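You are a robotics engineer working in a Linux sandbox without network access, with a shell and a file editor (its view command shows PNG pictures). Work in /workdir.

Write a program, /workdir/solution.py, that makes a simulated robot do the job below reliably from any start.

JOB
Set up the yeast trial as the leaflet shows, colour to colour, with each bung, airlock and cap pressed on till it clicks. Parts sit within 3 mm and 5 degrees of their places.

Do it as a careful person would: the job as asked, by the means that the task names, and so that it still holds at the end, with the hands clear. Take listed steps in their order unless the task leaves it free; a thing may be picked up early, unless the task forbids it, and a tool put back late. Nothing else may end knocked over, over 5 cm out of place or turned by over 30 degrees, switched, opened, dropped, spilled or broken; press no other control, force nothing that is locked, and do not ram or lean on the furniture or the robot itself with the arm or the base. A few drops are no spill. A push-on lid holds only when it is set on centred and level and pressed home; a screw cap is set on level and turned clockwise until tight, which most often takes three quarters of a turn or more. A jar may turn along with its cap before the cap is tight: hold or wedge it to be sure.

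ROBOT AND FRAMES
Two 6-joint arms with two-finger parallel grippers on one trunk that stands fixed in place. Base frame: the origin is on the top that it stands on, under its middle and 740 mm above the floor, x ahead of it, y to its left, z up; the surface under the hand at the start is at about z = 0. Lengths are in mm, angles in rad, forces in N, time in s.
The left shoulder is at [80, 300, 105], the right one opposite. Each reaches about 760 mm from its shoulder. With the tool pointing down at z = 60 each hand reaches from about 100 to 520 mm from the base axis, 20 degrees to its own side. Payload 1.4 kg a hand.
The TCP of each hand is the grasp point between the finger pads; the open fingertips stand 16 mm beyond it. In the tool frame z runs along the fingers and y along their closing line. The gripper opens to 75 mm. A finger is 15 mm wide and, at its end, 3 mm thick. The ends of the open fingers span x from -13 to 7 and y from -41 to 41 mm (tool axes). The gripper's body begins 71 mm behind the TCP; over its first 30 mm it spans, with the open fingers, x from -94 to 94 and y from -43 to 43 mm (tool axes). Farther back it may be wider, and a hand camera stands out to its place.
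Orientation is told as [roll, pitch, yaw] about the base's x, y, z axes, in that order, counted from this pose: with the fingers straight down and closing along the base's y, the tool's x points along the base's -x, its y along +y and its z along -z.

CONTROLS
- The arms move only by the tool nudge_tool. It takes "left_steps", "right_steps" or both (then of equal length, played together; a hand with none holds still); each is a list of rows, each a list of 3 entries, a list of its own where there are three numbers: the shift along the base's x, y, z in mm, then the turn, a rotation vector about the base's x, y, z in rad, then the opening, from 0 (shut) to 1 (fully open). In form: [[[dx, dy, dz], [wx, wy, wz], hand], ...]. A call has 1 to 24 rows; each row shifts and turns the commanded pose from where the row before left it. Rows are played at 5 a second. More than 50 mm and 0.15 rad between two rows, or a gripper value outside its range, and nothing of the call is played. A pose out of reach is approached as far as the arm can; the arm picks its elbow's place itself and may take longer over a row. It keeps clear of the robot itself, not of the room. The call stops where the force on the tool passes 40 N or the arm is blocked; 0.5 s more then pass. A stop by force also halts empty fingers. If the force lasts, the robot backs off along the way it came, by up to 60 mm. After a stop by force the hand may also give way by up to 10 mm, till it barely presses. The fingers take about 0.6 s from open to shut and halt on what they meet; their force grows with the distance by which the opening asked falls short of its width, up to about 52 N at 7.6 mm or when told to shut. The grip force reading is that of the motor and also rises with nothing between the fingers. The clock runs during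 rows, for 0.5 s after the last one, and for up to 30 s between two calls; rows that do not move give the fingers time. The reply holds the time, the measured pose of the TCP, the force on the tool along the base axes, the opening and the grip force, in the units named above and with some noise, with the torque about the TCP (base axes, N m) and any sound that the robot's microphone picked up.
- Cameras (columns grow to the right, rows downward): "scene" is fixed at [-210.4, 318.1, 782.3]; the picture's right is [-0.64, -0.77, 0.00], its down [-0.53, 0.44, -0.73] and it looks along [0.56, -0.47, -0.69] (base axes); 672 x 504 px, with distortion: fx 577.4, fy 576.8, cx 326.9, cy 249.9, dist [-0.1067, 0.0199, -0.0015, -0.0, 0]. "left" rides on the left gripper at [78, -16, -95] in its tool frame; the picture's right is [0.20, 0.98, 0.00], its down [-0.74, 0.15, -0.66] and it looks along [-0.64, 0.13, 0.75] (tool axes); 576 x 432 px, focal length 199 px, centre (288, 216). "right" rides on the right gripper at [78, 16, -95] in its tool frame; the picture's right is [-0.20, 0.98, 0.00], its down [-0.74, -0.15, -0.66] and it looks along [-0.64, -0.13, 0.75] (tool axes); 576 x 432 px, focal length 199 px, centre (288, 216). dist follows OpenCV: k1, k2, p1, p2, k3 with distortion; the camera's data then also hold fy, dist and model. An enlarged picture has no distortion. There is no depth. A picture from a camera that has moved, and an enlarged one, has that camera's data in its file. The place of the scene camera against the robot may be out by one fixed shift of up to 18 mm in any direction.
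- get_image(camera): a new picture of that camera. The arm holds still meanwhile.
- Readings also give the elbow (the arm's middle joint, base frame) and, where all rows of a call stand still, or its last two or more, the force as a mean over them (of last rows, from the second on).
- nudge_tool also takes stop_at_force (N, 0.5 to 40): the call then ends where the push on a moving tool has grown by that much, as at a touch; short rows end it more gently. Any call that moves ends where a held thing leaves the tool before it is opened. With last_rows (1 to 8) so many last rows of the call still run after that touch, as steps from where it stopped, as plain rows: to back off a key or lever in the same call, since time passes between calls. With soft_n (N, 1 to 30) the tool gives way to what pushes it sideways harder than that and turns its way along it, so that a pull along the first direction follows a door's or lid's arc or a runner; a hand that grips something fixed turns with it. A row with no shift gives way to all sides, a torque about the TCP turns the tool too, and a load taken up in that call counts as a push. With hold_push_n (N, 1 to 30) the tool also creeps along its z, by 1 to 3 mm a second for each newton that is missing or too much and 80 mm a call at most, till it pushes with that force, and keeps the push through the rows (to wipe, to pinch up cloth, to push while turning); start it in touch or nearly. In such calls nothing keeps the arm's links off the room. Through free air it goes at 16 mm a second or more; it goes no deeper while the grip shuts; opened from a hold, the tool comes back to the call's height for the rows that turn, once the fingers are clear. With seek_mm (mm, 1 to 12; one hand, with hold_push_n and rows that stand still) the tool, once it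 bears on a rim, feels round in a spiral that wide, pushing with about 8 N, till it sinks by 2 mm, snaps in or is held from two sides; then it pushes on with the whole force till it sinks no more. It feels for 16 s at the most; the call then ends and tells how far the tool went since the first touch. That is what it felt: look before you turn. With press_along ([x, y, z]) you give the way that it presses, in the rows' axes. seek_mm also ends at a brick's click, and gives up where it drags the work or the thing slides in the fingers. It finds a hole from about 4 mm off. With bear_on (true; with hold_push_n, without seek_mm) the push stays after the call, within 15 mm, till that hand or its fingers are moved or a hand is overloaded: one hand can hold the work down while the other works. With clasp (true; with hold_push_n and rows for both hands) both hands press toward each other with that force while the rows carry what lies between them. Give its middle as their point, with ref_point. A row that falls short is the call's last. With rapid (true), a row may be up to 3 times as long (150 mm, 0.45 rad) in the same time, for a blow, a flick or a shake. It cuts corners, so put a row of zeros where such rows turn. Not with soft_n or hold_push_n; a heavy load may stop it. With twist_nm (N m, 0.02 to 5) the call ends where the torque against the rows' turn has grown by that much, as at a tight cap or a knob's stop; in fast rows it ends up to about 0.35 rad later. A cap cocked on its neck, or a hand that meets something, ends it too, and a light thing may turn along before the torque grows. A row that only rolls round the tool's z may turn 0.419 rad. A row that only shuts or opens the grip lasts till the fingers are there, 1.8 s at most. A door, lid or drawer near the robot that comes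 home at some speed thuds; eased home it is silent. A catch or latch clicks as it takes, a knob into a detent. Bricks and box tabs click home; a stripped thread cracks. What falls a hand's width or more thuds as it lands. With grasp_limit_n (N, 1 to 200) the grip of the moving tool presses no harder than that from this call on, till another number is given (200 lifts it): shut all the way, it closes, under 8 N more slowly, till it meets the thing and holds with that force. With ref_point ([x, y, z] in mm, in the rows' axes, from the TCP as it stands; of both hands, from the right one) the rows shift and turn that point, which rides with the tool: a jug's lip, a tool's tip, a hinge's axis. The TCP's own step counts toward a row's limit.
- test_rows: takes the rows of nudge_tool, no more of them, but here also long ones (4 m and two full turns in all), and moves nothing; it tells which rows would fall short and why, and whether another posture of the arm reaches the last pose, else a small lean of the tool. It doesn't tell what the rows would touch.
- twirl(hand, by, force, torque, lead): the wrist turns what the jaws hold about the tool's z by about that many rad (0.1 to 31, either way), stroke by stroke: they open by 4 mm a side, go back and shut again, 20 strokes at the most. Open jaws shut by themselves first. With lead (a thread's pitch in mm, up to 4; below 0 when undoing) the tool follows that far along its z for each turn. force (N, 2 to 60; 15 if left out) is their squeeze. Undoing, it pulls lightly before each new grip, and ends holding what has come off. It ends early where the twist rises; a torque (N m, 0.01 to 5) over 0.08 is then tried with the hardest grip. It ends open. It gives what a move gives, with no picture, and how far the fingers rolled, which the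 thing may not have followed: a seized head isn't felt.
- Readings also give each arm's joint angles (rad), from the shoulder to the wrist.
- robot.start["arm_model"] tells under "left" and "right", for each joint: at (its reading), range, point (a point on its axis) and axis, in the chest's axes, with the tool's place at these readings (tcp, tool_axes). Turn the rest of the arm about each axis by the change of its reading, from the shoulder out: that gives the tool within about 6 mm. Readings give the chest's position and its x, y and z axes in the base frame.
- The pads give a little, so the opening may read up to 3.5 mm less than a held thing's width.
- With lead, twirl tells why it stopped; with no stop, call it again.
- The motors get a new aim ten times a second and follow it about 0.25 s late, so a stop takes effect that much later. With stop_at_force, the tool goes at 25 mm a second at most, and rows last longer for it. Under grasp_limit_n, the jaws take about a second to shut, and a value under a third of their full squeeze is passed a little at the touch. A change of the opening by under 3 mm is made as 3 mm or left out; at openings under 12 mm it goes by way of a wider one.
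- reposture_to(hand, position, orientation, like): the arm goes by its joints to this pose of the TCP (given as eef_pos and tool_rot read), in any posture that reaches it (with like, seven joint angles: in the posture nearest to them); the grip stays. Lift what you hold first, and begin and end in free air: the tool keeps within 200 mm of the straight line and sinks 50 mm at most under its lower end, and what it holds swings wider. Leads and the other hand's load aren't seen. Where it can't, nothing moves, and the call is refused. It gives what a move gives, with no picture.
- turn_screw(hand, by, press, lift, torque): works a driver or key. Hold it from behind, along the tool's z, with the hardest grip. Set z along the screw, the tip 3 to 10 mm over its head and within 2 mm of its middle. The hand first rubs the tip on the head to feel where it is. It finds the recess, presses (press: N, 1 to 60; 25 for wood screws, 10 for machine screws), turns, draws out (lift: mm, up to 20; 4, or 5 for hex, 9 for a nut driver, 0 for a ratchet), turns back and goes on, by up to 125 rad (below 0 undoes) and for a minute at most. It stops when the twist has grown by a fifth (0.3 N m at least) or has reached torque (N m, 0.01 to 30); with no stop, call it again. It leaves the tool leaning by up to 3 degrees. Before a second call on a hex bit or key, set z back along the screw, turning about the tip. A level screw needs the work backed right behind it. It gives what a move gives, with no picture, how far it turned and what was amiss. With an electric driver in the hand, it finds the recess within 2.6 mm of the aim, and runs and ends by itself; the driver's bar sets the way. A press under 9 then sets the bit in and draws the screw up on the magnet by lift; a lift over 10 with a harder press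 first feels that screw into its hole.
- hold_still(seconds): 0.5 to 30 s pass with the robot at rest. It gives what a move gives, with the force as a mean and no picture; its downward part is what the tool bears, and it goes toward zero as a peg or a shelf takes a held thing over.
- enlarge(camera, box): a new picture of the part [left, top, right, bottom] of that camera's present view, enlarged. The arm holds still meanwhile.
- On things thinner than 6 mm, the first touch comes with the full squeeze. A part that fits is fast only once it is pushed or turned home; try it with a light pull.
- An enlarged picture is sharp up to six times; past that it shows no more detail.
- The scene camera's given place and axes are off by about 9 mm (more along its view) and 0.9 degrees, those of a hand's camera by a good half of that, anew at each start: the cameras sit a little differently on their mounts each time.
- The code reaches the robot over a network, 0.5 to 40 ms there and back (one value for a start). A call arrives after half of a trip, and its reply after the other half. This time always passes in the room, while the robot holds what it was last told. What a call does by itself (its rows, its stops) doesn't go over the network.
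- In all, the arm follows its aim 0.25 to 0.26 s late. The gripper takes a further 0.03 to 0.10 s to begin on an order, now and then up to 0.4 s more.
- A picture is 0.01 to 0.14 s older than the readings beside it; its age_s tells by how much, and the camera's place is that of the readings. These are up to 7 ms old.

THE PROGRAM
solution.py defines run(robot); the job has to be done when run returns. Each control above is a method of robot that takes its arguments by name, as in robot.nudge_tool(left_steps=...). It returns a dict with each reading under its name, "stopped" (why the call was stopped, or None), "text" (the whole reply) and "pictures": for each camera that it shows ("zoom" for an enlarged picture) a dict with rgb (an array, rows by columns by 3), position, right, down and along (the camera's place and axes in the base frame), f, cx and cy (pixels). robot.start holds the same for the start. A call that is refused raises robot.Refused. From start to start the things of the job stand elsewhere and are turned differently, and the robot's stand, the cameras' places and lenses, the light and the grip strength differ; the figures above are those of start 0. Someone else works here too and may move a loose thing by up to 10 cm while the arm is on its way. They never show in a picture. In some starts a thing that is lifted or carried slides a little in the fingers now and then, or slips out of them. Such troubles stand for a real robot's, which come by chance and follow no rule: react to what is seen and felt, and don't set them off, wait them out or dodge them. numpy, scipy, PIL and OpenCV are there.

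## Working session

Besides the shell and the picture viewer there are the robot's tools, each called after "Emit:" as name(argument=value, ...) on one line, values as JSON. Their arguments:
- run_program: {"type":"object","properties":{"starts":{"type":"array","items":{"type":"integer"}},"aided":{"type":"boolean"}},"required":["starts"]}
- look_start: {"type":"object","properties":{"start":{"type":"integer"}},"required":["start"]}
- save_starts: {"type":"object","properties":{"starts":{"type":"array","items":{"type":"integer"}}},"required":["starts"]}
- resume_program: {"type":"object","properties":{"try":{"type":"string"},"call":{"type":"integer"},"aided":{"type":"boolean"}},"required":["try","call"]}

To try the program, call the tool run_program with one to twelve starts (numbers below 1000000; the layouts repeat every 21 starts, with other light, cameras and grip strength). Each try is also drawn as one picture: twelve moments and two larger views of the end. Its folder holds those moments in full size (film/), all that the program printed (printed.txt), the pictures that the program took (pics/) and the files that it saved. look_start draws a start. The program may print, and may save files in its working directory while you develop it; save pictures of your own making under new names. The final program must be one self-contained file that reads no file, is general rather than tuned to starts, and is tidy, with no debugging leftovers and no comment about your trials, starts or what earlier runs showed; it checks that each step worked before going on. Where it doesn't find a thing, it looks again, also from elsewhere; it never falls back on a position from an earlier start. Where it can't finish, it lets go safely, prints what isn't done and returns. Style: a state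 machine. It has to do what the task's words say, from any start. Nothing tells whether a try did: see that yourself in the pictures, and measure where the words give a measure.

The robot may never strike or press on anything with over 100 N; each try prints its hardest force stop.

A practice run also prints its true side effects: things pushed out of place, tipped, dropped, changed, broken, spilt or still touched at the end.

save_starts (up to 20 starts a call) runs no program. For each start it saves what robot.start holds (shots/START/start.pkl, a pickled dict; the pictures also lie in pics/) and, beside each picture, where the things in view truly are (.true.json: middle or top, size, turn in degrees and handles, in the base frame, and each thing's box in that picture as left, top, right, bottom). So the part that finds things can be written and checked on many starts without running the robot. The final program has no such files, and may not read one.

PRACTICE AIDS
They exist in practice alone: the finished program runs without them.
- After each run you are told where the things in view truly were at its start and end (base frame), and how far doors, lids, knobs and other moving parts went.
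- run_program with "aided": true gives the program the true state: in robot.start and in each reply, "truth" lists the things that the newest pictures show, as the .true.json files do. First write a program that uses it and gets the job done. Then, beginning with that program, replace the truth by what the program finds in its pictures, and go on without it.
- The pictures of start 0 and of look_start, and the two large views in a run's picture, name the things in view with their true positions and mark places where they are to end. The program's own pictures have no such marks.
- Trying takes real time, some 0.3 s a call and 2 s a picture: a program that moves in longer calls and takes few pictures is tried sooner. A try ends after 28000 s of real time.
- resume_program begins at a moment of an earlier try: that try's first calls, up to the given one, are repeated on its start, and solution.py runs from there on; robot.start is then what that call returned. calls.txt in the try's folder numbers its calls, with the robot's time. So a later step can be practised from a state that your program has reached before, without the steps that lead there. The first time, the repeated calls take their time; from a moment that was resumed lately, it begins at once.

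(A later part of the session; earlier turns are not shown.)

```bash
cd /workdir && grep -n "TROUBLE\|STOP\|move\|SOUND" runs/031_start137/log.txt | grep -v "blue bottle" | cut -c1-170 | sed 's/\[ */[/g; s/  */ /g' | head -32; ./lz 031_start137 660 790 "LINE_UP|CARRY|LIFT|INSERT|RELEASE|CHECK" 180 | head -90
```

```text
42:[107 246s] move blue airlock right leave 15.14 w 9 h -3.33 tilt 138.0 [-7.3 70.2 -62.6 36.7 13.1 -12.7] [272. -128.1]
59:[130 321s] move red bottle left seat 1.53 w 35 h 123.72 tilt 40.0 [-30.5 -0.3 20.8 27. 2.1 -4.5] [338.9 -19.7]
174:[240 484s] move yellow bottle left seat 1.61 w 35 h 122.73 tilt 50.0 [-75.2 31. -14.4 19.9 0.1 -2. ] [407. -86.]
205:[273 539s] TROUBLE the yellow bottle cannot be lined up
216:[282 550s] move yellow bottle right seat 1.55 w 35 h 123.72 tilt 40.0 [50.4 26.7 -12.9 37.6 -9.8 12.6] [407. -86.]
537:[592 1011s] move red bung right seat 3.0 w 38 h 31.4 tilt 20.0 [74. 4.1 31.1 36.4 7.3 -19.4] [338.1 -18.8]
566:[619 1050s] SOUND heard: snap
573:[623 1055s] move yellow bung right seat 3.02 w 38 h 31.4 tilt 20.0 [2. 7.9 28.2 35.1 0.2 -2.8] [406.1 -84.4]
600:[648 1091s] SOUND heard: snap
607:[652 1096s] move yellow airlock right seat 8.72 w 34 h 75.0 tilt 90.0 [9.6 57.8 -47.4 68.8 2. 77.7] [405.9 -85. ]
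632:[680 1144s] SOUND heard: snap
639:[684 1149s] move red airlock right seat 9.58 w 34 h 35.63 tilt 100.0 [30.3 56.3 -46.6 69.6 -3. 44.4] [338.3 -17.6]
642:[688 1158s] TROUBLE the red airlock is not where it was
645:[691 1162s] STOP stopped in row 4 (right hand): the force on the tool passed its limit at 44 N (the readings are from after the stop); the commanded pose is now the m
652:[698 1178s] move red airlock right seat 10.12 w 34 h 35.63 tilt 100.0 [28.2 54.1 -42.4 67.6 -2.7 42.7] [338.3 -17.6]
681:[731 1230s] SOUND heard: snap
688:[735 1236s] move red cap right seat 3.67 w 41 h 20.89 tilt 30.0 [13.2 -4.8 44.2 44.2 28.5 -73.8] [340. -17.2]
717:[765 1282s] SOUND heard: thud
723:[768 1284s] move red cap right seat 3.96 w 41 h 19.84 tilt 40.0 [49.1 6.4 -11.7 63.3 -13.6 20.1] [337.8 -18.7]
730:[776 1298s] TROUBLE the fingers missed the red cap
741:[812 1388s] move red cap left seat 3.4 w 41 h 20.89 tilt 30.0 [-83.3 23.1 11. 23.1 -8.9 11.3] [337.8 -18.7]
793:[1011 1832s] move yellow cap right seat 4.16 w 41 h 19.84 tilt 40.0 [26.7 53.6 -34.1 34.4 -17.8 22.3] [406.3 -84.7]
824:[1042 1881s] TROUBLE the yellow cap cannot be lined up
835:[1052 1897s] move yellow cap right seat 3.5 w 41 h 20.89 tilt 30.0 [66.4 8.4 30.3 32.5 23.7 -48.3] [406.3 -84.7]
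866:[1082 1939s] TROUBLE the yellow cap cannot be lined up
877:[1092 1952s] move yellow cap right seat 3.63 w 41 h 20.89 tilt 30.0 [73.9 2.6 38.4 19.2 -4.2 8.3] [406.3 -84.7]
908:[1124 2002s] TROUBLE the yellow cap cannot be lined up
919:[1134 2016s] move yellow cap right seat 3.5 w 41 h 20.89 tilt 30.0 [69.8 2.9 37.9 20.8 9.8 -16.1] [406.3 -84.7]
950:[1166 2066s] TROUBLE the yellow cap cannot be lined up
961:[1176 2081s] move yellow cap right seat 3.6 w 41 h 20.89 tilt 30.0 [73.1 2.1 38.9 19.1 -0.8 2.4] [406.3 -84.7]
992:[1206 2125s] TROUBLE the yellow cap cannot be lined up
1003:[1216 2140s] move yellow cap right seat 3.5 w 41 h 20.89 tilt 30.0 [73.2 2.2 38.8 19.1 -0.9 2.6] [406.3 -84.7]
662 grip 33.5 34.2 [-1.9 -1.6 3.4]
664 m yellow airlock 0.56 0.84 [547.4 -132.3 16.4] lean 91.6 d [-8. -1.3 0.6] [546, -140, 17] tilt 91 yaw -150.0
667 m yellow airlock 0.57 0.57 [390.2 -104.1 217.9] lean 1.3 d [-0.2 2.5 2.7] [386, -110, 216] tilt 1 yaw -102.0
670 m yellow bung 0.98 1 [406.4 -84.2 136.4] lean 0.1 d [0.5 0.9 0.2] [403, -91, 136] tilt 0 yaw -163.0
670 line [1. -1. 33.4] 0.44 [403, -92, 203] tilt 1 yaw -102 [403, -91, 136] tilt 0 yaw -163.0
672 m yellow bung 0.96 1 [406.6 -84.6 136.4] lean 0.2 d [0.1 -0.4 0. ] [403, -91, 136] tilt 0 yaw -163.0
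672 line [-2.2 -0. 27.8] 0.43 [400, -91, 197] tilt 1 yaw -102 [403, -91, 136] tilt 0 yaw -163.0
674 m yellow bung 0.98 1 [406.4 -84.3 136.2] lean 0.1 d [-0.1 0.3 -0.2] [403, -91, 136] tilt 0 yaw -163.0
674 line [0.1 0.4 29. ] 0.46 [402, -90, 198] tilt 1 yaw -101 [403, -91, 136] tilt 0 yaw -163.0
675 m yellow airlock 0.57 0.56 [407.2 -84.3 199. ] lean 0.6 d [0.5 -0.1 -0.2] [403, -90, 198] tilt 1 yaw -101.0
676 in 6 [2. -0.4 -1.4] [0.6 0.3 -0.2] F [0.3 -0.9 1.4] w 33.5 [403, -90, 174] tilt 1 yaw -101 [403, -90, 136] tilt 0 yaw -163.0
678 in 0 [3.7 0.2 2.5] [0.7 -0.5 -0.1] F [-1. -0.6 4.5] w 33.5 [404, -90, 172] tilt 1 yaw -101 [404, -90, 136] tilt 1 yaw -163.0
678 PRESS yellow airlock
679 push 7.0 off [0.6 0.2 2.8] [0.3 -1.2 0.8] F [-2.3 -1.8 11.4] w 33 [403, -90, 171] tilt 0 yaw -100 [403, -90, 136] tilt 0 yaw -163.0
680 SOUND heard: snap
680 push 14.0 off [0.4 0.6 2.5] [0. -1.1 0.9] F [-0.1 -0.8 15.8] w 33 [403, -90, 170] tilt 0 yaw -100 [403, -90, 136] tilt 0 yaw -163.0
684 m yellow airlock 0.49 0.76 [406.2 -84.7 171.9] lean 0.1 d [-0.3 -0.5 1.7] [403, -91, 170] tilt 0 yaw -99.0
684 check [-0.5 -0.3 1.7] 1.72 True True
684 move red airlock right seat 9.58 w 34 h 35.63 tilt 100 [30.3 56.3 -46.6 69.6 -3. 44.4] [338.3 -17.6]
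688 m red airlock 0.24 0.38 [497. -19.2 16.7] lean 90.1 d [2.6 1.8 0.6] [495, -47, 17] tilt 90 yaw -103.0
688 TROUBLE the red airlock is not where it was
688 RECOVER red airlock
688 LET_GO red airlock
691 STOP stopped in row 4 (right hand): the force on the tool passed its limit at 44 N (the readings are from after the stop); the commanded pose is now the md one ['
691 SEARCH red airlock
698 red True [('airlock', 511, -43, 16, 0.62)]
698 red False []
698 found red airlock [499.4 -39.9 16.1] lean 90 [495, -47, 17] tilt 90 yaw -103.0
698 move red airlock right seat 10.12 w 34 h 35.63 tilt 100 [28.2 54.1 -42.4 67.6 -2.7 42.7] [338.3 -17.6]
702 m red airlock 0.45 0.9 [500. -40.9 16.2] lean 90.0 d [0.5 -1.5 0.1] [495, -47, 17] tilt 90 yaw -103.0
704 m red airlock 0.52 0.86 [500.1 -40.9 17. ] lean 90.1 d [0.1 0.1 0.8] [495, -47, 17] tilt 90 yaw -103.0
709 grip 32.5 38.5 [1. 0. 1.2]
711 m red airlock 0.58 0.92 [492.1 -43. 63.2] lean 90.6 d [-1.5 -0.1 -0.4] [488, -50, 62] tilt 90 yaw -103.0
714 m red airlock 0.54 0.92 [336.5 -19.8 206.2] lean 2.0 d [0.7 0.6 2. ] [333, -25, 204] tilt 2 yaw -109.0
717 m red bung 0.96 1 [339.1 -17. 137. ] lean 0.3 d [0.8 0.6 0.6] [336, -23, 136] tilt 0 yaw -129.0
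717 line [2.1 -1.9 32.7] 0.37 [338, -25, 202] tilt 1 yaw -109 [336, -23, 136] tilt 0 yaw -129.0
719 m red bung 0.98 1 [339. -17.4 136.9] lean 0.3 d [-0.1 -0.4 -0.1] [336, -23, 136] tilt 0 yaw -129.0
719 line [-0.8 1.8 29.1] 0.23 [335, -21, 198] tilt 1 yaw -108 [336, -23, 136] tilt 0 yaw -129.0
721 m red bung 0.98 1 [338.9 -16.9 137.1] lean 0.3 d [-0.2 0.5 0.2] [336, -23, 136] tilt 0 yaw -129.0
721 line [-0. -1.6 26.8] 0.31 [336, -25, 196] tilt 1 yaw -108 [336, -23, 136] tilt 0 yaw -129.0
723 m red bung 0.97 1 [340. -18.1 137.5] lean 0.4 d [1.1 -1.2 0.4] [336, -23, 136] tilt 0 yaw -129.0
723 line [0.4 -1.4 27.2] 0.37 [336, -24, 197] tilt 1 yaw -108 [336, -23, 136] tilt 0 yaw -129.0
725 m red bung 0.97 1 [339.7 -17.8 137.1] lean 0.4 d [-0.3 0.2 -0.4] [336, -23, 136] tilt 0 yaw -129.0
725 line [-0.3 1.1 27.6] 0.29 [335, -22, 197] tilt 1 yaw -108 [336, -23, 136] tilt 0 yaw -129.0
726 m red airlock 0.55 0.88 [339.1 -16.9 199.1] lean 0.5 d [0.1 -0.2 0.4] [335, -22, 197] tilt 1 yaw -108.0
727 in 6 [0.5 1.2 0.4] [-0.3 -0.4 -0.2] F [-0.9 -0.8 2.5] w 32.5 [336, -22, 175] tilt 1 yaw -108 [336, -22, 136] tilt 0 yaw -129.0
729 in 0 [0.6 1.9 3.2] [0.4 -0.8 -0.1] F [-1.6 -1.9 2.7] w 32.5 [336, -22, 172] tilt 2 yaw -108 [336, -22, 136] tilt 0 yaw -129.0
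729 PRESS red airlock
730 push 7.0 off [0.5 0.1 4.4] [1.1 -0.7 -0.1] F [-2.5 -1.3 9.1] w 32.5 [336, -23, 172] tilt 2 yaw -108 [336, -22, 136] tilt 0 yaw -129.0
731 SOUND heard: snap
731 push 14.0 off [0.4 0.5 -0.5] [-0. -0.3 -0. ] F [-2.1 -1.5 17.7] w 32.5 [335, -23, 170] tilt 1 yaw -108 [336, -23, 136] tilt 0 yaw -129.0
735 m red airlock 0.48 0.95 [340.1 -17.3 172.9] lean 0.3 d [0.6 0.4 1.8] [336, -23, 170] tilt 0 yaw -108.0
735 check [0.7 -0.2 1.8] 1.81 True True
735 move red cap right seat 3.67 w 41 h 20.89 tilt 30 [13.2 -4.8 44.2 44.2 28.5 -73.8] [340. -17.2]
739 m red cap 0.32 0.83 [277.3 -199. 9.9] lean 3.2 d [-13. -5.1 2.1] [273, -219, 8] tilt 0 yaw 90.0
741 m red cap 0.36 0.77 [279.3 -202.7 14.5] lean 3.6 d [2.1 -3.9 4.6] [273, -219, 8] tilt 0 yaw 90.0
744 grip 37.2 6.9 [0.9 -0.2 0.3]
746 m red cap 0.42 0.92 [278.3 -215.6 65.4] lean 4.6 d [-0.3 -1.9 -0.3] [272, -230, 59] tilt 1 yaw 90.0
748 m red cap 0.52 0.5 [342.6 -18.4 241.1] lean 1.7 d [4.1 7.2 5.9] [328, -38, 230] tilt 5 yaw 44.0
751 m red airlock 0.4 1 [339. -16.6 171.2] lean 0.4 d [-1.1 0.7 -1.7] [336, -22, 170] tilt 1 yaw -108.0
751 line [-0.2 -3. 21.2] 0.81 [323, -39, 222] tilt 4 yaw 44 [336, -22, 170] tilt 1 yaw -108.0
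753 m red airlock 0.36 1 [338.8 -15.3 171.2] lean 0.3 d [-0.3 1.1 -0. ] [336, -20, 171] tilt 1 yaw -108.0
753 line [0.1 -1.5 16.5] 0.44 [325, -35, 217] tilt 22 yaw 46 [336, -20, 171] tilt 1 yaw -108.0
755 m red airlock 0.38 1 [339.4 -15.7 171.2] lean 0.4 d [0.5 -0.5 0.1] [337, -21, 170] tilt 1 yaw -108.0
755 line [-0.2 0.2 13.1] 0.71 [326, -32, 212] tilt 46 yaw 49 [337, -21, 170] tilt 1 yaw -108.0
756 m red cap 0.49 0.3 [334.8 -18.1 227. ] lean 21.6 d [-6.5 -4.8 2.2] [326, -32, 212] tilt 48 yaw 49.0
757 in 6 [-0.8 0.5 3.6] [0.2 0.3 0.1] F [-0.2 -0.9 9.5] w 37 [326, -31, 208] tilt 63 yaw 52 [337, -21, 170] tilt 1 yaw -108.0
759 in 0 [0.8 1.8 7.4] [1. -0.5 0.1] F [-3.7 -3.7 15.8] w 36.5 [328, -30, 207] tilt 66 yaw 53 [339, -19, 171] tilt 2 yaw -108.0
759 PRESS red cap
760 push 5.0 off [1.4 1.7 6.2] [0.7 -0.7 0. ] F [-2.9 -3.8 19.6] w 36.8 [329, -29, 207] tilt 67 yaw 53 [340, -18, 171] tilt 3 yaw -107.0
761 push 10.0 off [1.6 2.2 4.3] [0.5 -0.7 0.1] F [-3.2 -3.3 20.1] w 36.8 [328, -29, 206] tilt 69 yaw 54 [340, -18, 171] tilt 3 yaw -107.0
762 push 15.0 off [1.1 0.7 1.7] [-0. -0.2 0.1] F [-3.4 -3.9 23.4] w 37 [328, -30, 205] tilt 72 yaw 55 [340, -18, 171] tilt 3 yaw -108.0
763 push 20.0 off [-2.5 -3.8 -1.7] [-1.3 1. 0. ] F [-4.7 -4.1 26.7] w 37.5 [323, -35, 199] tilt 82 yaw 64 [338, -20, 171] tilt 2 yaw -108.0
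765 SOUND heard: thud
767 m red cap 0.46 0.57 [330.1 -19. 212.5] lean 5.0 d [-9.8 -3.8 -1.3] [106, -144, 8] tilt 180 yaw 160.0
768 m red airlock 0.59 0.94 [337.7 -18.7 171.3] lean 0.2 d [-1.9 -2.7 0.1] [335, -24, 170] tilt 0 yaw -108.0
768 check [-7.9 2.3 0.1] inf False False
768 move red cap right seat 3.96 w 41 h 19.84 tilt 40 [49.1 6.4 -11.7 63.3 -13.6 20.1] [337.8 -18.7]
771 m red cap 0.41 0.65 [328.4 -15.8 213.3] lean 6.6 d [-2. 3.4 0.8] [106, -144, 8] tilt 180 yaw 160.0
773 m red cap 0.41 0.67 [326.5 -15.8 213.3] lean 6.3 d [-1.9 -0. 0. ] [106, -144, 8] tilt 180 yaw 160.0
776 grip 21.8 9.5 [0.6 -0.4 0.9]
776 TROUBLE the fingers missed the red cap
776 RECOVER red cap
776 LET_GO red cap
777 SEARCH red cap
784 red True []
784 red False []
```

```bash
cd /workdir && ls && wc -l m/*.py && cat m/a_head.py m/b_arm.py
```

```text
build.py
fit2.py
fit3.py
fitm.py
fm.py
geo.py
geo2.py
kin0.py
lb
lg
lib.py
lz
m
mont.py
ovl.py
pics
py
resume.txt
runs
sfm.py
sfm2.py
shots
solution.py
src
start0
tmp
x
   100 m/a_head.py
   192 m/b_arm.py
   148 m/c_things.py
   171 m/d_view.py
   112 m/da_wire.py
   148 m/e_calib.py
   206 m/f_find.py
   173 m/g_plan.py
   162 m/h_robot.py
    87 m/i_survey.py
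   232 m/j_grasp.py
   419 m/k_job.py
  2150 total
"""Set up the yeast trial: bottles into the rack, then bungs, airlocks and dust caps.

The hand cameras survey the table and calibrate both arms. A state machine then takes the
parts one at a time: it plans a grasp, looks, grips, looks again, sets the part on its seat,
presses it home and checks the result.
"""
import itertools
from collections import Counter
from contextlib import suppress
from copy import copy
from dataclasses import dataclass, replace
from enum import Enum, auto

import cv2
import numpy as np
from scipy import sparse
from scipy.ndimage import gaussian_filter1d, grey_opening, maximum_filter1d
from scipy.sparse.csgraph import connected_components, dijkstra
from scipy.spatial.distance import cdist
from scipy.spatial.transform import Rotation

DEG = np.pi / 180
UP = np.array([0.0, 0.0, 1.0])


class Trouble(Exception):
    """A step did not go as it should."""


# ---------------------------------------------------------------- rigid motions

def shift(*xyz):
    pose = np.eye(4)
    pose[:3, 3] = np.ravel(xyz)
    return pose


def turn(axis, angle):
    """Turns about axis 0, 1 or 2, for one angle or an array of them."""
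    angle = np.asarray(angle, float)
    pose = np.tile(np.eye(4), angle.shape + (1, 1))
    i, j = (axis + 1) % 3, (axis + 2) % 3
    pose[..., i, i] = pose[..., j, j] = np.cos(angle)
    pose[..., j, i], pose[..., i, j] = np.sin(angle), -np.sin(angle)
    return pose


def motion(step):
    """The pose of a shift step[:3] and a rotation vector step[3:]."""
    pose = shift(step[:3])
    pose[:3, :3] = Rotation.from_rotvec(step[3:]).as_matrix()
    return pose


def moved(pose, step):
    """The pose shifted, and turned about its own origin, along the base's axes."""
    result = motion(step)
    result[:3, :3] = result[:3, :3] @ pose[:3, :3]
    result[:3, 3] += pose[:3, 3]
    return result


def difference(start, end):
    """The step that moved() needs to get from start to end."""
    rotation = end[..., :3, :3] @ np.swapaxes(start[..., :3, :3], -1, -2)
    return np.concatenate([end[..., :3, 3] - start[..., :3, 3],
                           Rotation.from_matrix(rotation).as_rotvec()], -1)


def apply(pose, points):
    return points @ np.swapaxes(pose[..., :3, :3], -1, -2) + pose[..., None, :3, 3]


def inverse(pose):
    return np.linalg.inv(pose)


def length(vectors):
    return np.linalg.norm(vectors, axis=-1)


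def unit(vectors):
    return vectors / np.maximum(length(vectors), 1e-9)[..., None]


def upended(axis):
    """A rotation that takes z to the given direction."""
    return turn(2, np.arctan2(axis[1], axis[0])) @ turn(1, np.arccos(np.clip(axis[2], -1, 1)))


def lean(pose):
    """The angle between a pose's z and the vertical."""
    return np.arccos(np.clip(pose[..., 2, 2], -1, 1))



def respun(pose, like):
    """The pose turned about its own z, till it is as near as it can be to another."""
    m = pose[:3, :3].T @ like[:3, :3]
    return pose @ turn(2, np.arctan2(m[1, 0] - m[0, 1], m[0, 0] + m[1, 1]))

# ---------------------------------------------------------------- the arms

LOWER = np.array([-2.58, -1.536, -1.25, -1.536, -1.536, -2.059])
UPPER = np.array([2.58, 2.059, 1.4835, 1.536, 1.536, 2.059])
JOINT_AXES = (2, 1, 1, 1, 2, 0)
JOINT_PLACES = [shift(p) for p in
                ((0, 0, 0), (20, 0, 0), (0, 0, 264), (245, 0, 60), (74, 0, 0), (0, 0, 0))]
FLANGE = shift(166.25, 0, -44) @ turn(1, np.pi / 2)
FINGERS_DOWN = turn(1, np.pi)
MASSES = ((1, 1.5, (0, 0, 132)), (2, 1.0, (122, 0, 30)), (3, 0.45, (74, 0, 0)),
          (4, 0.4, (20, 0, 0)), (5, 0.78, (74, 0, -12)))
JOINT_STIFFNESS = np.array([400, 350, 500, 13.5, 13.5, 13.5])  # N m / rad
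DRAG = np.array([0.14, 0.22, 0.2, 0.65, 0.6, 0.6]) * DEG  # how far each joint trails its command
BACKLASH = DRAG * (1, 0, 0, 0, 0, 0)  # the part of this that the readings do not show
OPEN = 75.0

# How a real arm differs from its readings: usual value and spread of each parameter.
OFFSETS, STAND, MOUNT, SOFTNESS, PLAY = (slice(0, 6), slice(6, 12), slice(12, 18),
                                         slice(18, 24), 24)
FLAW_USUAL = np.r_[np.array([0, 0, -0.6, 1.3, 0, 0]) * DEG, 5, 1.5, -4, -0.15 * DEG, -1.2 * DEG, 0,
                   np.zeros(6), np.array([0, 0.045, 0.11, 0.15, 0.7, 0.7]) * DEG, 0.25 * DEG]
FLAW_SPREAD = np.r_[np.array([0.7, 0.8, 0.8, 2.5, 2, 3]) * DEG, 7, 4, 2, 0.3 * DEG, 0.5 * DEG, 1e-5,
                    6, 6, 6, np.full(3, 0.5 * DEG),
                    np.array([1e-3, 0.02, 0.05, 0.15, 0.3, 0.3]) * DEG, 0.1 * DEG]


def chain(angles):
    """The frames of the six links and of the tool, in the frame of the arm's foot."""
    frames, frame = [], np.eye(4)
    for joint, (axis, place) in enumerate(zip(JOINT_AXES, JOINT_PLACES)):
        frame = frame @ place @ turn(axis, angles[..., joint])
        frames.append(frame)
    return np.stack(frames + [frame @ FLANGE], -3)


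def unchain(tool):
    """The joint angles for tool poses in the frame of the arm's foot; NaN out of reach."""
    wrist = tool @ inverse(FLANGE)
    x, y, z = (wrist[..., k, 3] for k in range(3))
    swing = np.arctan2(y, x)
    m = turn(2, -swing) @ wrist
    pitch = np.arctan2(-m[..., 2, 0], m[..., 0, 0])
    out, up = np.hypot(x, y) - 20 - 74 * np.cos(pitch), z + 74 * np.sin(pitch)
    upper, fore, span = 264.0, np.hypot(245, 60), np.hypot(out, up)
    with np.errstate(invalid='ignore'):
        rise = np.arctan2(up, out) + np.arccos((upper**2 + span**2 - fore**2) / (2 * upper * span))
    shoulder = np.pi / 2 - rise
    elbow = (np.arctan2(60, 245) - shoulder
             - np.arctan2(up - upper * np.sin(rise), out - upper * np.cos(rise)))
    return np.stack([swing, shoulder, elbow, pitch - shoulder - elbow,
                     np.arcsin(np.clip(m[..., 1, 0], -1, 1)),
                     np.arctan2(-m[..., 1, 2], m[..., 1, 1])], -1)


def joint_torques(frames, point, force):
    """The torques (N m) that a force at a point puts on the six joints."""
    axes = np.stack([frames[..., j, :3, axis] for j, axis in enumerate(JOINT_AXES)], -2)
    levers = point[..., None, :] - frames[..., :6, :3, 3]
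    return (axes * np.cross(levers, force)).sum(-1) / 1000


def load_torques(angles, push, gravity=9.81):
    """The torques of the arm's weight, and of what the tool meets as it pushes down."""
    frames = chain(angles)
    forces = [(link, -gravity * mass, centre) for link, mass, centre in MASSES] + [(6, push, (0, 0, 0))]
    return sum(joint_torques(frames, (frames[..., link, :, :] @ np.r_[centre, 1])[..., :3], force * UP)
               * (np.arange(6) <= link) for link, force, centre in forces if force)


def yielding(angles, push):
    """How far the motors give way as the tool pushes down with this force."""
    return load_torques(angles, push, 0) / JOINT_STIFFNESS


def leeway(angles):
    """How far the nearest joint is from its stop; negative out of reach."""
    return np.nan_to_num(np.minimum(angles - LOWER, UPPER - angles).min(-1), nan=-1.0)


def row_of_balls(start, end, radius, count):
    return [(*p, radius) for p in np.linspace(start, end, count)]


def finger_balls():
    """Balls (x, y, z, r) that fill one finger whose pad lies in the plane y = 0."""
    balls = []
    for z in (14.5, 9, 3, -4, -12, -21, -31, -42, -55):
        back = np.interp(z, (-50, -43, -30, -7, 16), (-95, -68, -48, -25, -5))
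        r = np.interp(z, (-52, -30, -10, 16), (24, 14, 7, 3)) / 2
        count = int((7 - back) / (6 + r)) + 2
        balls += row_of_balls((back + r, r, z), (7 - r, r, z), r, count)
    edges = row_of_balls((3, 8, -22), (3, 25, -56), 5, 4) + row_of_balls((3, 4, -22), (3, 4, -56), 4, 4)
    return np.array(balls + edges)


FINGER = finger_balls()
PALM = np.array([ball for y in (-33, -11, 11, 33)
                 for ball in row_of_balls((-86, y, -75), (-4, y, -75), 13, 5)]
                + row_of_balls((-44, 0, -100), (-44, 0, -180), 31, 4) + [(-83, 0, -96, 18)])
LINKS = {1: np.array(row_of_balls((0, 0, 115), (0, 0, 215), 42, 3)),
         2: np.array(row_of_balls((0, 0, 5), (55, 0, 55), 54, 2)
                     + row_of_balls((100, 0, 60), (210, 0, 60), 33, 4) + [(245, 0, 60, 42)]),
         3: np.array([(10, 0, 45, 34), (45, 0, 65, 34), (74, 0, 55, 35), (74, 0, 85, 35)])}


class Arm:
    """One arm: its calibrated model and what is known of its present state."""

    def __init__(self, name, start):
        self.name, self.side = name, 1 if name == 'left' else -1
        self.foot = shift(60, 300 * self.side, 105)
        self.rest = np.array([1.1 * self.side, -0.3, -0.25, 1.0, 0.0, 0.0])
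        self.flaws = FLAW_USUAL.copy()
        self.level = np.eye(4)
        self.white = np.ones(3)
        self.held = self.grasp = None
        self.push = 0.0             # the force with which it is told to push down
        self.heading = np.zeros(6)  # from -1 to 1: which way the command strains at each joint
        self.update(start)
        self.aim, self.opening = self.reading, OPEN
        self.mount = inverse(self.reading) @ camera_pose(start['pictures'][name])

    def update(self, reply):
        roll, pitch, yaw = reply[self.name + '_tool_rot']
        self.reading = (shift(reply[self.name + '_eef_pos']) @ turn(2, yaw) @ turn(1, pitch)
                        @ turn(0, roll) @ FINGERS_DOWN)
        self.angles = self.motor_angles(self.reading) - BACKLASH * self.heading
        self.width = reply[self.name + '_grip_width']
        self.force = np.array(reply.get(self.name + '_mean force', reply[self.name + '_ft_force']))
        if self.held:
            self.held.pose = self.tool() @ inverse(self.grasp)

    def motor_angles(self, reading):
        return unchain(inverse(self.foot) @ reading)

    def motor_pose(self, angles):
        return self.foot @ chain(angles)[..., 6, :, :]

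    def stand(self, flaws):
        return self.level @ self.foot @ motion(flaws[STAND])

    def sag(self, angles, flaws):
        torques = load_torques(angles, self.push)
        sag = flaws[OFFSETS] + flaws[SOFTNESS] * torques
        sag[..., 1] += flaws[PLAY] * np.tanh(torques[..., 1] / 0.4)
        return sag

    def frames(self, angles, flaws=None):
        """The true frames of the links and the tool at these motor angles."""
        flaws = self.flaws if flaws is None else flaws
        return self.stand(flaws) @ chain(angles + self.sag(angles, flaws))

    def tool(self, angles=None):
        return self.frames(self.angles if angles is None else angles)[..., 6, :, :]

    def camera(self, angles, flaws=None):
        flaws = self.flaws if flaws is None else flaws
        return self.frames(angles, flaws)[..., 6, :, :] @ self.mount @ motion(flaws[MOUNT])

    def solve(self, tool):
        """The motor angles that bring the tool to these true poses."""
        true = unchain(inverse(self.stand(self.flaws)) @ tool)
        return true - self.sag(true - self.sag(true, self.flaws), self.flaws)

    def lag(self):
        """How far the joints trail their commands."""
        return np.nan_to_num(self.motor_angles(self.aim) - self.angles)

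    def command(self, reading):
        change = np.nan_to_num(self.motor_angles(reading) - self.motor_angles(self.aim))
        self.aim, self.heading = reading, np.clip(self.heading + change / DRAG, -1, 1)

    def hand_balls(self, opening):
        fingers = [(FINGER + (0, opening / 2, 0, 0)) * (1, side, 1, 1) for side in (1, -1)]
        camera = row_of_balls((0, 0, -120), (64, -14 * self.side, -118), 14, 4)
        return np.vstack([*fingers, PALM, camera, (84, -16 * self.side, -110, 22)])

    def balls(self, angles, opening):
        """Centres and radii of balls that fill the arm, from the shoulder to the hand."""
        frames = self.frames(angles)
        groups = {**LINKS, 6: self.hand_balls(opening)}
        centres = [apply(frames[..., link, :, :], group[:, :3]) for link, group in groups.items()]
        return np.concatenate(centres, -2), np.vstack(list(groups.values()))[:, 3]


def camera_pose(picture):
    pose = shift(picture['position'])
    axes = np.array([picture[key] for key in ('right', 'down', 'along')]).T
    pose[:3, :3] = Rotation.from_matrix(axes).as_matrix()
    return pose
```

```bash
cd /workdir && cat m/k_job.py
```

```text
# ---------------------------------------------------------------- the job

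# How far a part may be from where it is expected: along, and about, the base's or the tool's axes.
AT_REST = np.array([5, 5, 2, 1.5 * DEG, 1.5 * DEG, 6 * DEG])
IN_HAND = np.array([4, 1.2, 4, 1.5 * DEG, 8 * DEG, 1.5 * DEG])
IN_STACK = np.array([3, 3, 2, 0.4 * DEG, 0.4 * DEG, 0])
JUST_SET = np.array([3, 3, 4, 4 * DEG, 4 * DEG, 0])
RACK_SPREAD = np.array([3, 3, 1, 0, 0, 0.5 * DEG])
FOUND = 0.3  # the share of its edges that shows a thing to be there
TRIES = 9    # for each part
TROUBLES = 30  # in all


class State(Enum):
    SURVEY = auto()
    CHOOSE = auto()
    APPROACH = auto()
    GRIP = auto()
    LIFT = auto()
    LOOSEN = auto()
    CARRY = auto()
    LINE_UP = auto()
    INSERT = auto()
    PRESS = auto()
    TWIST = auto()
    SET_DOWN = auto()
    RELEASE = auto()
    CHECK = auto()
    SEARCH = auto()
    RECOVER = auto()
    LET_GO = auto()
    FINISH = auto()
    DONE = auto()


class Job:
    """The state machine. Each state is the method of its name, and gives the next state."""

    def __init__(self, robot):
        self.rig = Rig(robot)
        self.world = self.rig.world
        self.arm = self.rig.arms[0]
        self.part = self.move = self.target = self.lag = None
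        self.snaps = 0  # how many had been heard when the part came to its seat
        self.tries, self.last_seen = Counter(), {}
        self.vetted = set()  # the parts that can stay where they are till their turn comes

    def run(self):
        state = State.SURVEY
        while state is not State.DONE:
            log(state.name, self.part or '')  # DEV
            try:
                state = getattr(self, state.name.lower())()
            except (Trouble, ValueError) as trouble:
                log('TROUBLE', trouble if isinstance(trouble, Trouble) else traceback.format_exc())  # DEV
                print(f'{state.name}: {trouble}')
                self.tries['troubles'] += 1
                state = State.FINISH if state is State.SURVEY else State.RECOVER

    # ------------------------------------------------------------ helpers

    @property
    def support(self):
        return self.world.support(self.part)

    @property
    def width(self):
        return self.move.take.width

    def snapped(self):
        return self.rig.snaps > self.snaps

    def measure(self, thing, spread, axes=np.eye(3)):
        """Looks closely at a thing and corrects its pose. Tells whether it was seen."""
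        blockers = [part for part in self.world.parts()
                    if part is not thing and length(part.middle - thing.middle) < 150]
        if thing.kind == 'rack':
            view = self.rig.look(self.arm)
            pose, score = fit(thing, [view], RACK_SPREAD, SEARCH[3:])
        else:
            view = self.rig.zoom(self.arm, apply(thing.pose, rings(*sum(thing.shape.profile, []))))
            pose, score = align(thing, view, spread, axes, blockers) if view else (thing.pose, 0.0)
        shot('m', thing, view, pose, score, blockers)  # DEV
        log('   measure', thing, score, view and thing.kind != 'rack' and coloured_share(thing, pose, view, blockers), ctr(thing, pose), 'd', difference(thing.pose, pose)[:3], tr(thing))  # DEV
        seen = score > FOUND and (not thing.shape.soft or coloured_share(thing, pose, view, blockers) > 0.45)
        if seen:
            thing.pose = pose
        return seen

    def holding(self):
        return 0.55 * self.width < self.arm.width < self.width + 4

    def check_grasp(self):
        """Makes sure that the part is in the hand, and sees how it lies there."""
        arm, part = self.arm, self.part
        if not self.holding():
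            raise Trouble(f'the {part} is not between the fingers')
        self.measure(part, IN_HAND, arm.tool()[:3, :3])
        arm.grasp = inverse(part.pose) @ arm.tool()

    def sight(self):
        """Looks at the support, and aims at the seat anew. Tells whether the support was seen."""
        seen = self.measure(self.support, IN_STACK)
        self.aim()
        log('   line', self.part.pose[:3, 3] - self.target[:3, 3], lean(inverse(self.target) @ self.part.pose) / DEG, tr(self.part), tr(self.support))  # DEV
        return seen

    def aim(self):
        self.target = respun(self.world.seat(self.part), self.part.pose)

    def stance(self, pose, role):
        """The best way to bring the held part to a pose, or None."""
        grasp = self.arm.grasp[None]
        choices = Grasps(grasp, grasp, np.zeros(1), self.width)
        return Stances(self.world, self.arm, self.part, pose, role, choices).cheapest()

    def misalignment(self):
        """How far the held part is off its seat's axis, with two degrees counted as a millimetre."""
        off = inverse(self.target) @ self.part.pose
        return max(length(off[:2, 3]), lean(off) / (2 * DEG))

    def over_target(self, height):
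        return self.target @ shift(0, 0, height)

    def sink_to(self, height):
        """Lowers the held part along its seat's axis. Tells how far it stays above this height."""
        def excess():
            return self.part.pose[2, 3] - self.over_target(height)[2, 3]

        free = self.rig.creep(self.arm, -max(excess(), 0) * self.target[:3, 2])
        miss = difference(self.over_target(height), self.part.pose)  # DEV
        log('   in', height, miss[:3], miss[3:] / DEG, 'F', self.arm.force, 'w', self.arm.width, tr(self.part), tr(self.support))  # DEV
        return excess() if free else np.inf

    def withdraw(self):
        """Takes the hand straight away from where it is. Tells whether nothing held it up."""
        arm = self.arm
        way, _ = self.world.way_out(arm, arm.tool(), arm.width, self.world.obstacles(arm),
                                    arm.held and (arm.held, arm.grasp))
        postures = arm.solve(np.array([shift(step * way) @ arm.tool()
                                       for step in np.linspace(0.2, 1, 5) * STAND_OFF]))
        postures = postures[leeway(postures) > -DEG]
        return not len(postures) or self.rig.follow(arm, postures)

    def lose(self, part):
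        self.last_seen[str(part)] = part.middle * (1, 1, 0)
        self.world.things.pop(str(part), None)

    def plan(self):
        """The next move, keeping to the leaflet's order of the kinds of parts; or None."""
        world = self.world
        loose = [part for part in world.parts() if not part.home and self.tries[str(part)] < TRIES]
        for part in loose:
            if part not in self.vetted and (move := plan_ahead(world, part)):
                self.tries[str(part)] += move.part is not part
                return move
            self.vetted.add(part)
        for kind, planner in itertools.product(KINDS, (plan_seating, plan_detour, plan_clearing)):
            due = [part for part in loose if part.kind == kind and world.support(part)
                   and (kind == 'bottle' or world.support(part).home)]
            if move := cheapest(planner(world, part) for part in due):
                return move
        return None

    # ------------------------------------------------------------ states

    def survey(self):
        Survey(self.rig).run()
        save_state(self, 'state.pkl')  # DEV
        for thing in self.world.things.values(): log(thing, ctr(thing), tr(thing))  # DEV
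        return State.CHOOSE

    def choose(self):
        world = self.world
        save_state(self, f'state{LOG[1]}.pkl')  # DEV
        if self.tries['troubles'] > TROUBLES:
            return State.FINISH
        if any(self.tries[f'{colour} {kind}'] < TRIES for kind, colour in world.missing()):
            return State.SEARCH
        world.doubt = 0
        move = self.plan()
        if not move or self.tries[str(move.part)] >= TRIES:
            return State.FINISH
        self.move, self.part, self.arm, self.snaps = move, move.part, move.take.arm, self.rig.snaps
        self.tries.update({str(move.part): 1, f'{move.role} {move.part}': 1})
        self.tries['line-ups'] = self.tries['recoveries'] = 0
        self.vetted.discard(move.part)
        grasp = move.take.grasp  # DEV
        log('   move', self.part, self.arm.name, move.role, move.cost, 'w', self.width, 'h', grasp[2, 3], 'tilt', np.arctan2(length(grasp[:2, 2]) * np.sign(grasp[2, 0] * -1), -grasp[2, 2]) / DEG, self.arm.solve(move.take.tool) / DEG, move.goal[:2, 3])  # DEV
        return State.APPROACH

    def approach(self):
        """Brings the hand near to the part, and sees from there where exactly it is."""
        rig, arm, part, take, role = self.rig, self.arm, self.part, self.move.take, self.move.role
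        rig.park(self.world.other(arm))
        arm.opening = take.opening
        rig.travel(arm, arm.solve(shift(STAND_OFF * take.way) @ take.tool))
        grasp = inverse(part.pose) @ take.tool
        for share in (0.9, 0.45):
            rig.glide(arm, shift(share * STAND_OFF * take.way) @ part.pose @ grasp)
            if not self.measure(part, JUST_SET if role == 'refit' else AT_REST):
                self.lose(part)
                raise Trouble(f'the {part} is not where it was')
        take.tool = part.pose @ grasp
        return State.GRIP

    def grip(self):
        rig, arm, part, take = self.rig, self.arm, self.part, self.move.take
        rig.settle(arm, take.tool, take.way)
        rig.set_fingers(arm, 0, grasp_limit_n=part.shape.squeeze)
        log('   grip', arm.width, rig.reply[arm.name + '_gripper_force'], arm.force)  # DEV
        if not self.holding():
            raise Trouble(f'the fingers missed the {part}')
        arm.held, arm.grasp = part, take.grasp @ inverse(take.tool) @ arm.tool()
        part.pose = arm.tool() @ inverse(arm.grasp)
        if self.move.role != 'refit':
            return State.LIFT
        self.aim()
        return State.INSERT if self.tries[f'refit {part}'] % 3 else State.LOOSEN

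    def lift(self):
        if not self.withdraw():
            raise Trouble(f'the {self.part} did not come away')
        self.check_grasp()
        return State.CARRY

    def loosen(self):
        """Draws a part that has not snapped off its seat, unless the support rises with it."""
        rig, arm, part, support = self.rig, self.arm, self.part, self.support
        start, standing = arm.tool(), support.pose
        rig.glide(arm, shift(12 * UP) @ start, 3)
        rise = arm.tool()[2, 3] - start[2, 3]
        support.pose = shift(rise / 2 * UP) @ standing
        seen = self.measure(support, JUST_SET + (0, 0, 2, 0, 0, 0))
        stayed, support.pose = support.pose[2, 3] - standing[2, 3] < rise / 2, standing
        if seen and stayed:
            rig.glide(arm, self.over_target(part.shape.sinks + HOVER + 6) @ arm.grasp, 4)
            return State.LINE_UP
        rig.glide(arm, start, 3)
        return State.INSERT

    def carry(self):
        arm, part, move = self.arm, self.part, self.move
        stance = self.stance(move.goal, move.role)
        if stance is None:
            raise Trouble(f'the {part} cannot be put there the way it is held')
        self.target = stance.tool @ inverse(arm.grasp)
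        rise = HOVER + STROKE + part.shape.sinks * (move.role == 'seat')
        log('   stance', stance.cost, arm.solve(stance.tool) / DEG)  # DEV
        self.rig.travel(arm, arm.solve(shift(rise * UP) @ stance.tool))
        return State.LINE_UP if move.role == 'seat' else State.SET_DOWN

    def line_up(self):
        """Brings the part's lower end just over its seat, and looks after each stroke."""
        rig, arm, sinks = self.rig, self.arm, self.part.shape.sinks
        self.tries['line-ups'] += 1
        seen = False
        self.check_grasp()
        rig.glide(arm, self.over_target(sinks + HOVER + STROKE / 2) @ arm.grasp, 4)
        for k, gain in enumerate((1, 1, 1, 0.6, 0.6, 0.6, 0.6, 0.6, 0.6)):
            rig.stroke(arm, self.over_target(sinks + (HOVER / 2 if k else HOVER)), gain=gain)
            seen |= self.sight()
            if k and seen and self.misalignment() < 0.7 + 0.15 * k:
                self.check_grasp()
                if self.misalignment() < 1.0 + 0.15 * k:
                    return State.INSERT
        raise Trouble(f'the {self.part} cannot be lined up')

    def insert(self):
        """Lowers the part into or onto its seat, till it is about to be gripped there."""
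        arm, shape = self.arm, self.part.shape
        self.snaps = self.rig.snaps
        if self.sink_to(shape.catch + 3) > 4:
            if self.tries['line-ups'] >= 3:
                raise Trouble(f'the {self.part} does not go in')
            self.rig.glide(arm, self.over_target(shape.sinks + HOVER + 6) @ arm.grasp, 4)
            return State.LINE_UP
        if shape.force:
            self.rig.set_fingers(arm, 0, grasp_limit_n=shape.clench)
        self.lag = arm.lag()
        if np.isinf(self.sink_to(shape.catch * bool(shape.twist))) or not shape.force:
            return State.RELEASE
        return State.TWIST if shape.twist else State.PRESS

    def twist(self):
        """Twists the part to and fro half way in, so that it finds a turn in which it is gripped."""
        arm, axis, start = self.arm, shift(self.target[:3, 3]), self.arm.tool()
        solids = self.world.obstacles(arm, [self.support])
        turns = np.arange(0, self.part.shape.twist + DEG, 5 * DEG)
        postures = arm.solve(axis @ turn(2, -turns) @ inverse(axis) @ start)
        free = (leeway(postures) > 0.03) & (self.world.clearance(arm, postures, arm.width, solids) > 3)
        postures = postures[np.logical_and.accumulate(free)]
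        for stretch in (postures[1:], postures[-2:-6:-1]):
            if len(stretch) and not self.rig.follow(arm, stretch):
                return State.RELEASE
            off = difference(arm.tool(stretch[-1]), arm.tool())  # DEV
            log('   twist', len(stretch), 'off', off[:3], off[3:] / DEG, 'F', arm.force, 'w', arm.width, tr(self.part), tr(self.support))  # DEV
        self.lag = arm.lag()
        return State.PRESS

    def press(self):
        """Pushes harder and harder till the part snaps home."""
        arm, part = self.arm, self.part
        home = shift((self.target[2, 3] - part.pose[2, 3]) * UP) @ arm.tool()
        for share in (0.25, 0.5, 0.75, 1.0):
            if self.snapped() or part.pose[2, 3] < self.target[2, 3] - 8:
                break
            free = self.rig.bear(arm, home, share * part.shape.force, self.lag)
            off = difference(home, arm.tool())  # DEV
            log('   push', arm.push, 'off', off[:3], off[3:] / DEG, 'F', arm.force, 'w', arm.width, tr(part), tr(self.support))  # DEV
            if not free:
                break
        return State.RELEASE

    def set_down(self):
        self.check_grasp()
        self.rig.glide(self.arm, shift(HOVER * UP) @ self.target @ self.arm.grasp, 4)
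        self.rig.creep(self.arm, self.target[:3, 3] - self.part.pose[:3, 3] - UP)
        return State.RELEASE

    def release(self):
        rig, arm, part = self.rig, self.arm, self.part
        if arm.push:
            rig.bear(arm, arm.tool(), 0, self.lag)
        arm.held = None
        rig.set_fingers(arm, self.width + NARROW_GAP)
        short = self.move.role != 'leave' and not self.snapped()
        part.pose = self.over_target(short * part.shape.catch / 2)
        self.withdraw()
        return State.CHECK

    def check(self):
        """Sees whether the part lies where it was put, and whether it is home."""
        part, seating = self.part, self.move.role != 'leave'
        part.home = seating and self.snapped()
        seen = self.measure(part, IN_STACK if part.home else JUST_SET if seating else AT_REST)
        if seating and not part.home:
            self.measure(self.support, IN_STACK)
            part.home = seen and not part.shape.force and self.world.gap(part) < 4
        if seating: log('   check', (inverse(self.world.seat(part)) @ part.pose)[:3, 3], self.world.gap(part), self.snapped(), part.home)  # DEV
        if not seen and not part.home:
            self.lose(part)
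        return State.CHOOSE

    def recover(self):
        """Frees the hand after trouble: it puts down what it still holds, or opens, and rises."""
        arm, part = self.arm, self.part
        self.tries['recoveries'] += 1
        if self.tries['recoveries'] > 4:
            return State.LET_GO
        if arm.push:
            return State.RELEASE
        if not (arm.held and self.holding()):
            return State.LET_GO
        self.withdraw()
        self.check_grasp()
        places = [pose for pose in resting_places(self.world, part)
                  if length(pose[:2, 3] - self.move.goal[:2, 3]) > 1]
        for pose in places:
            if self.stance(pose, 'leave'):
                self.move = replace(self.move, goal=pose, role='leave')
                return State.CARRY
        return State.LET_GO

    def let_go(self):
        """Opens the hand and takes it away; what it holds is first lowered till it touches."""
        rig, arm, part = self.rig, self.arm, self.part
        arm.push = 0
        with suppress(Trouble):
            if arm.held and self.holding():
                rig.glide(arm, shift(-resting_height(part.shape, part.pose) * UP) @ arm.tool(), 4,
                          stop_at_force=15)
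        with suppress(Trouble):
            if arm.opening == 0:
                arm.held = None
                self.lose(part)
                rig.set_fingers(arm, self.width + WIDE_GAP)
            for _ in range(3):
                if arm.tool()[2, 3] < 150:
                    self.withdraw()
        return State.CHOOSE

    def search(self):
        """Looks for a missing part, in widening circles round the place where it was last seen."""
        rig, world = self.rig, self.world
        kind, colour = min(world.missing(), key=lambda each: self.tries[f'{each[1]} {each[0]}'])
        name, views = f'{colour} {kind}', []
        world.doubt = world.missing_height()
        table = table_grid(40).reshape(-1, 3)
        away = length(table - self.last_seen.get(name, np.zeros(3)))
        for radius, count in ((110, 3), (300, 5), (2000, 10)):
            targets = table[away < radius]
            for arm in world.arms:
                own = targets[targets[:, 1] * arm.side > 0]
                if len(own) >= len(targets) / 3:
                    views += rig.tour(arm, own, count, 220)
            for part in find_parts(views, colour, [kind], world.things.values()):
                world.things[name] = part
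                log('   found', part, ctr(part), tr(part))  # DEV
                return State.CHOOSE
        self.tries[name] += TRIES // 2 + 1
        return State.CHOOSE

    def finish(self):
        """Takes the hands clear, and tells what is not done."""
        for arm in self.world.arms:
            with suppress(Trouble):
                self.rig.park(arm)
        home = {str(part) for part in self.world.parts() if part.home}
        undone = [f'{colour} {kind}' for kind in KINDS for colour in COLOURS
                  if f'{colour} {kind}' not in home]
        print('Not in place: ' + ', '.join(undone) if undone else 'The yeast trial is set up.')
        return State.DONE


def run(robot):
    Job(robot).run()
```

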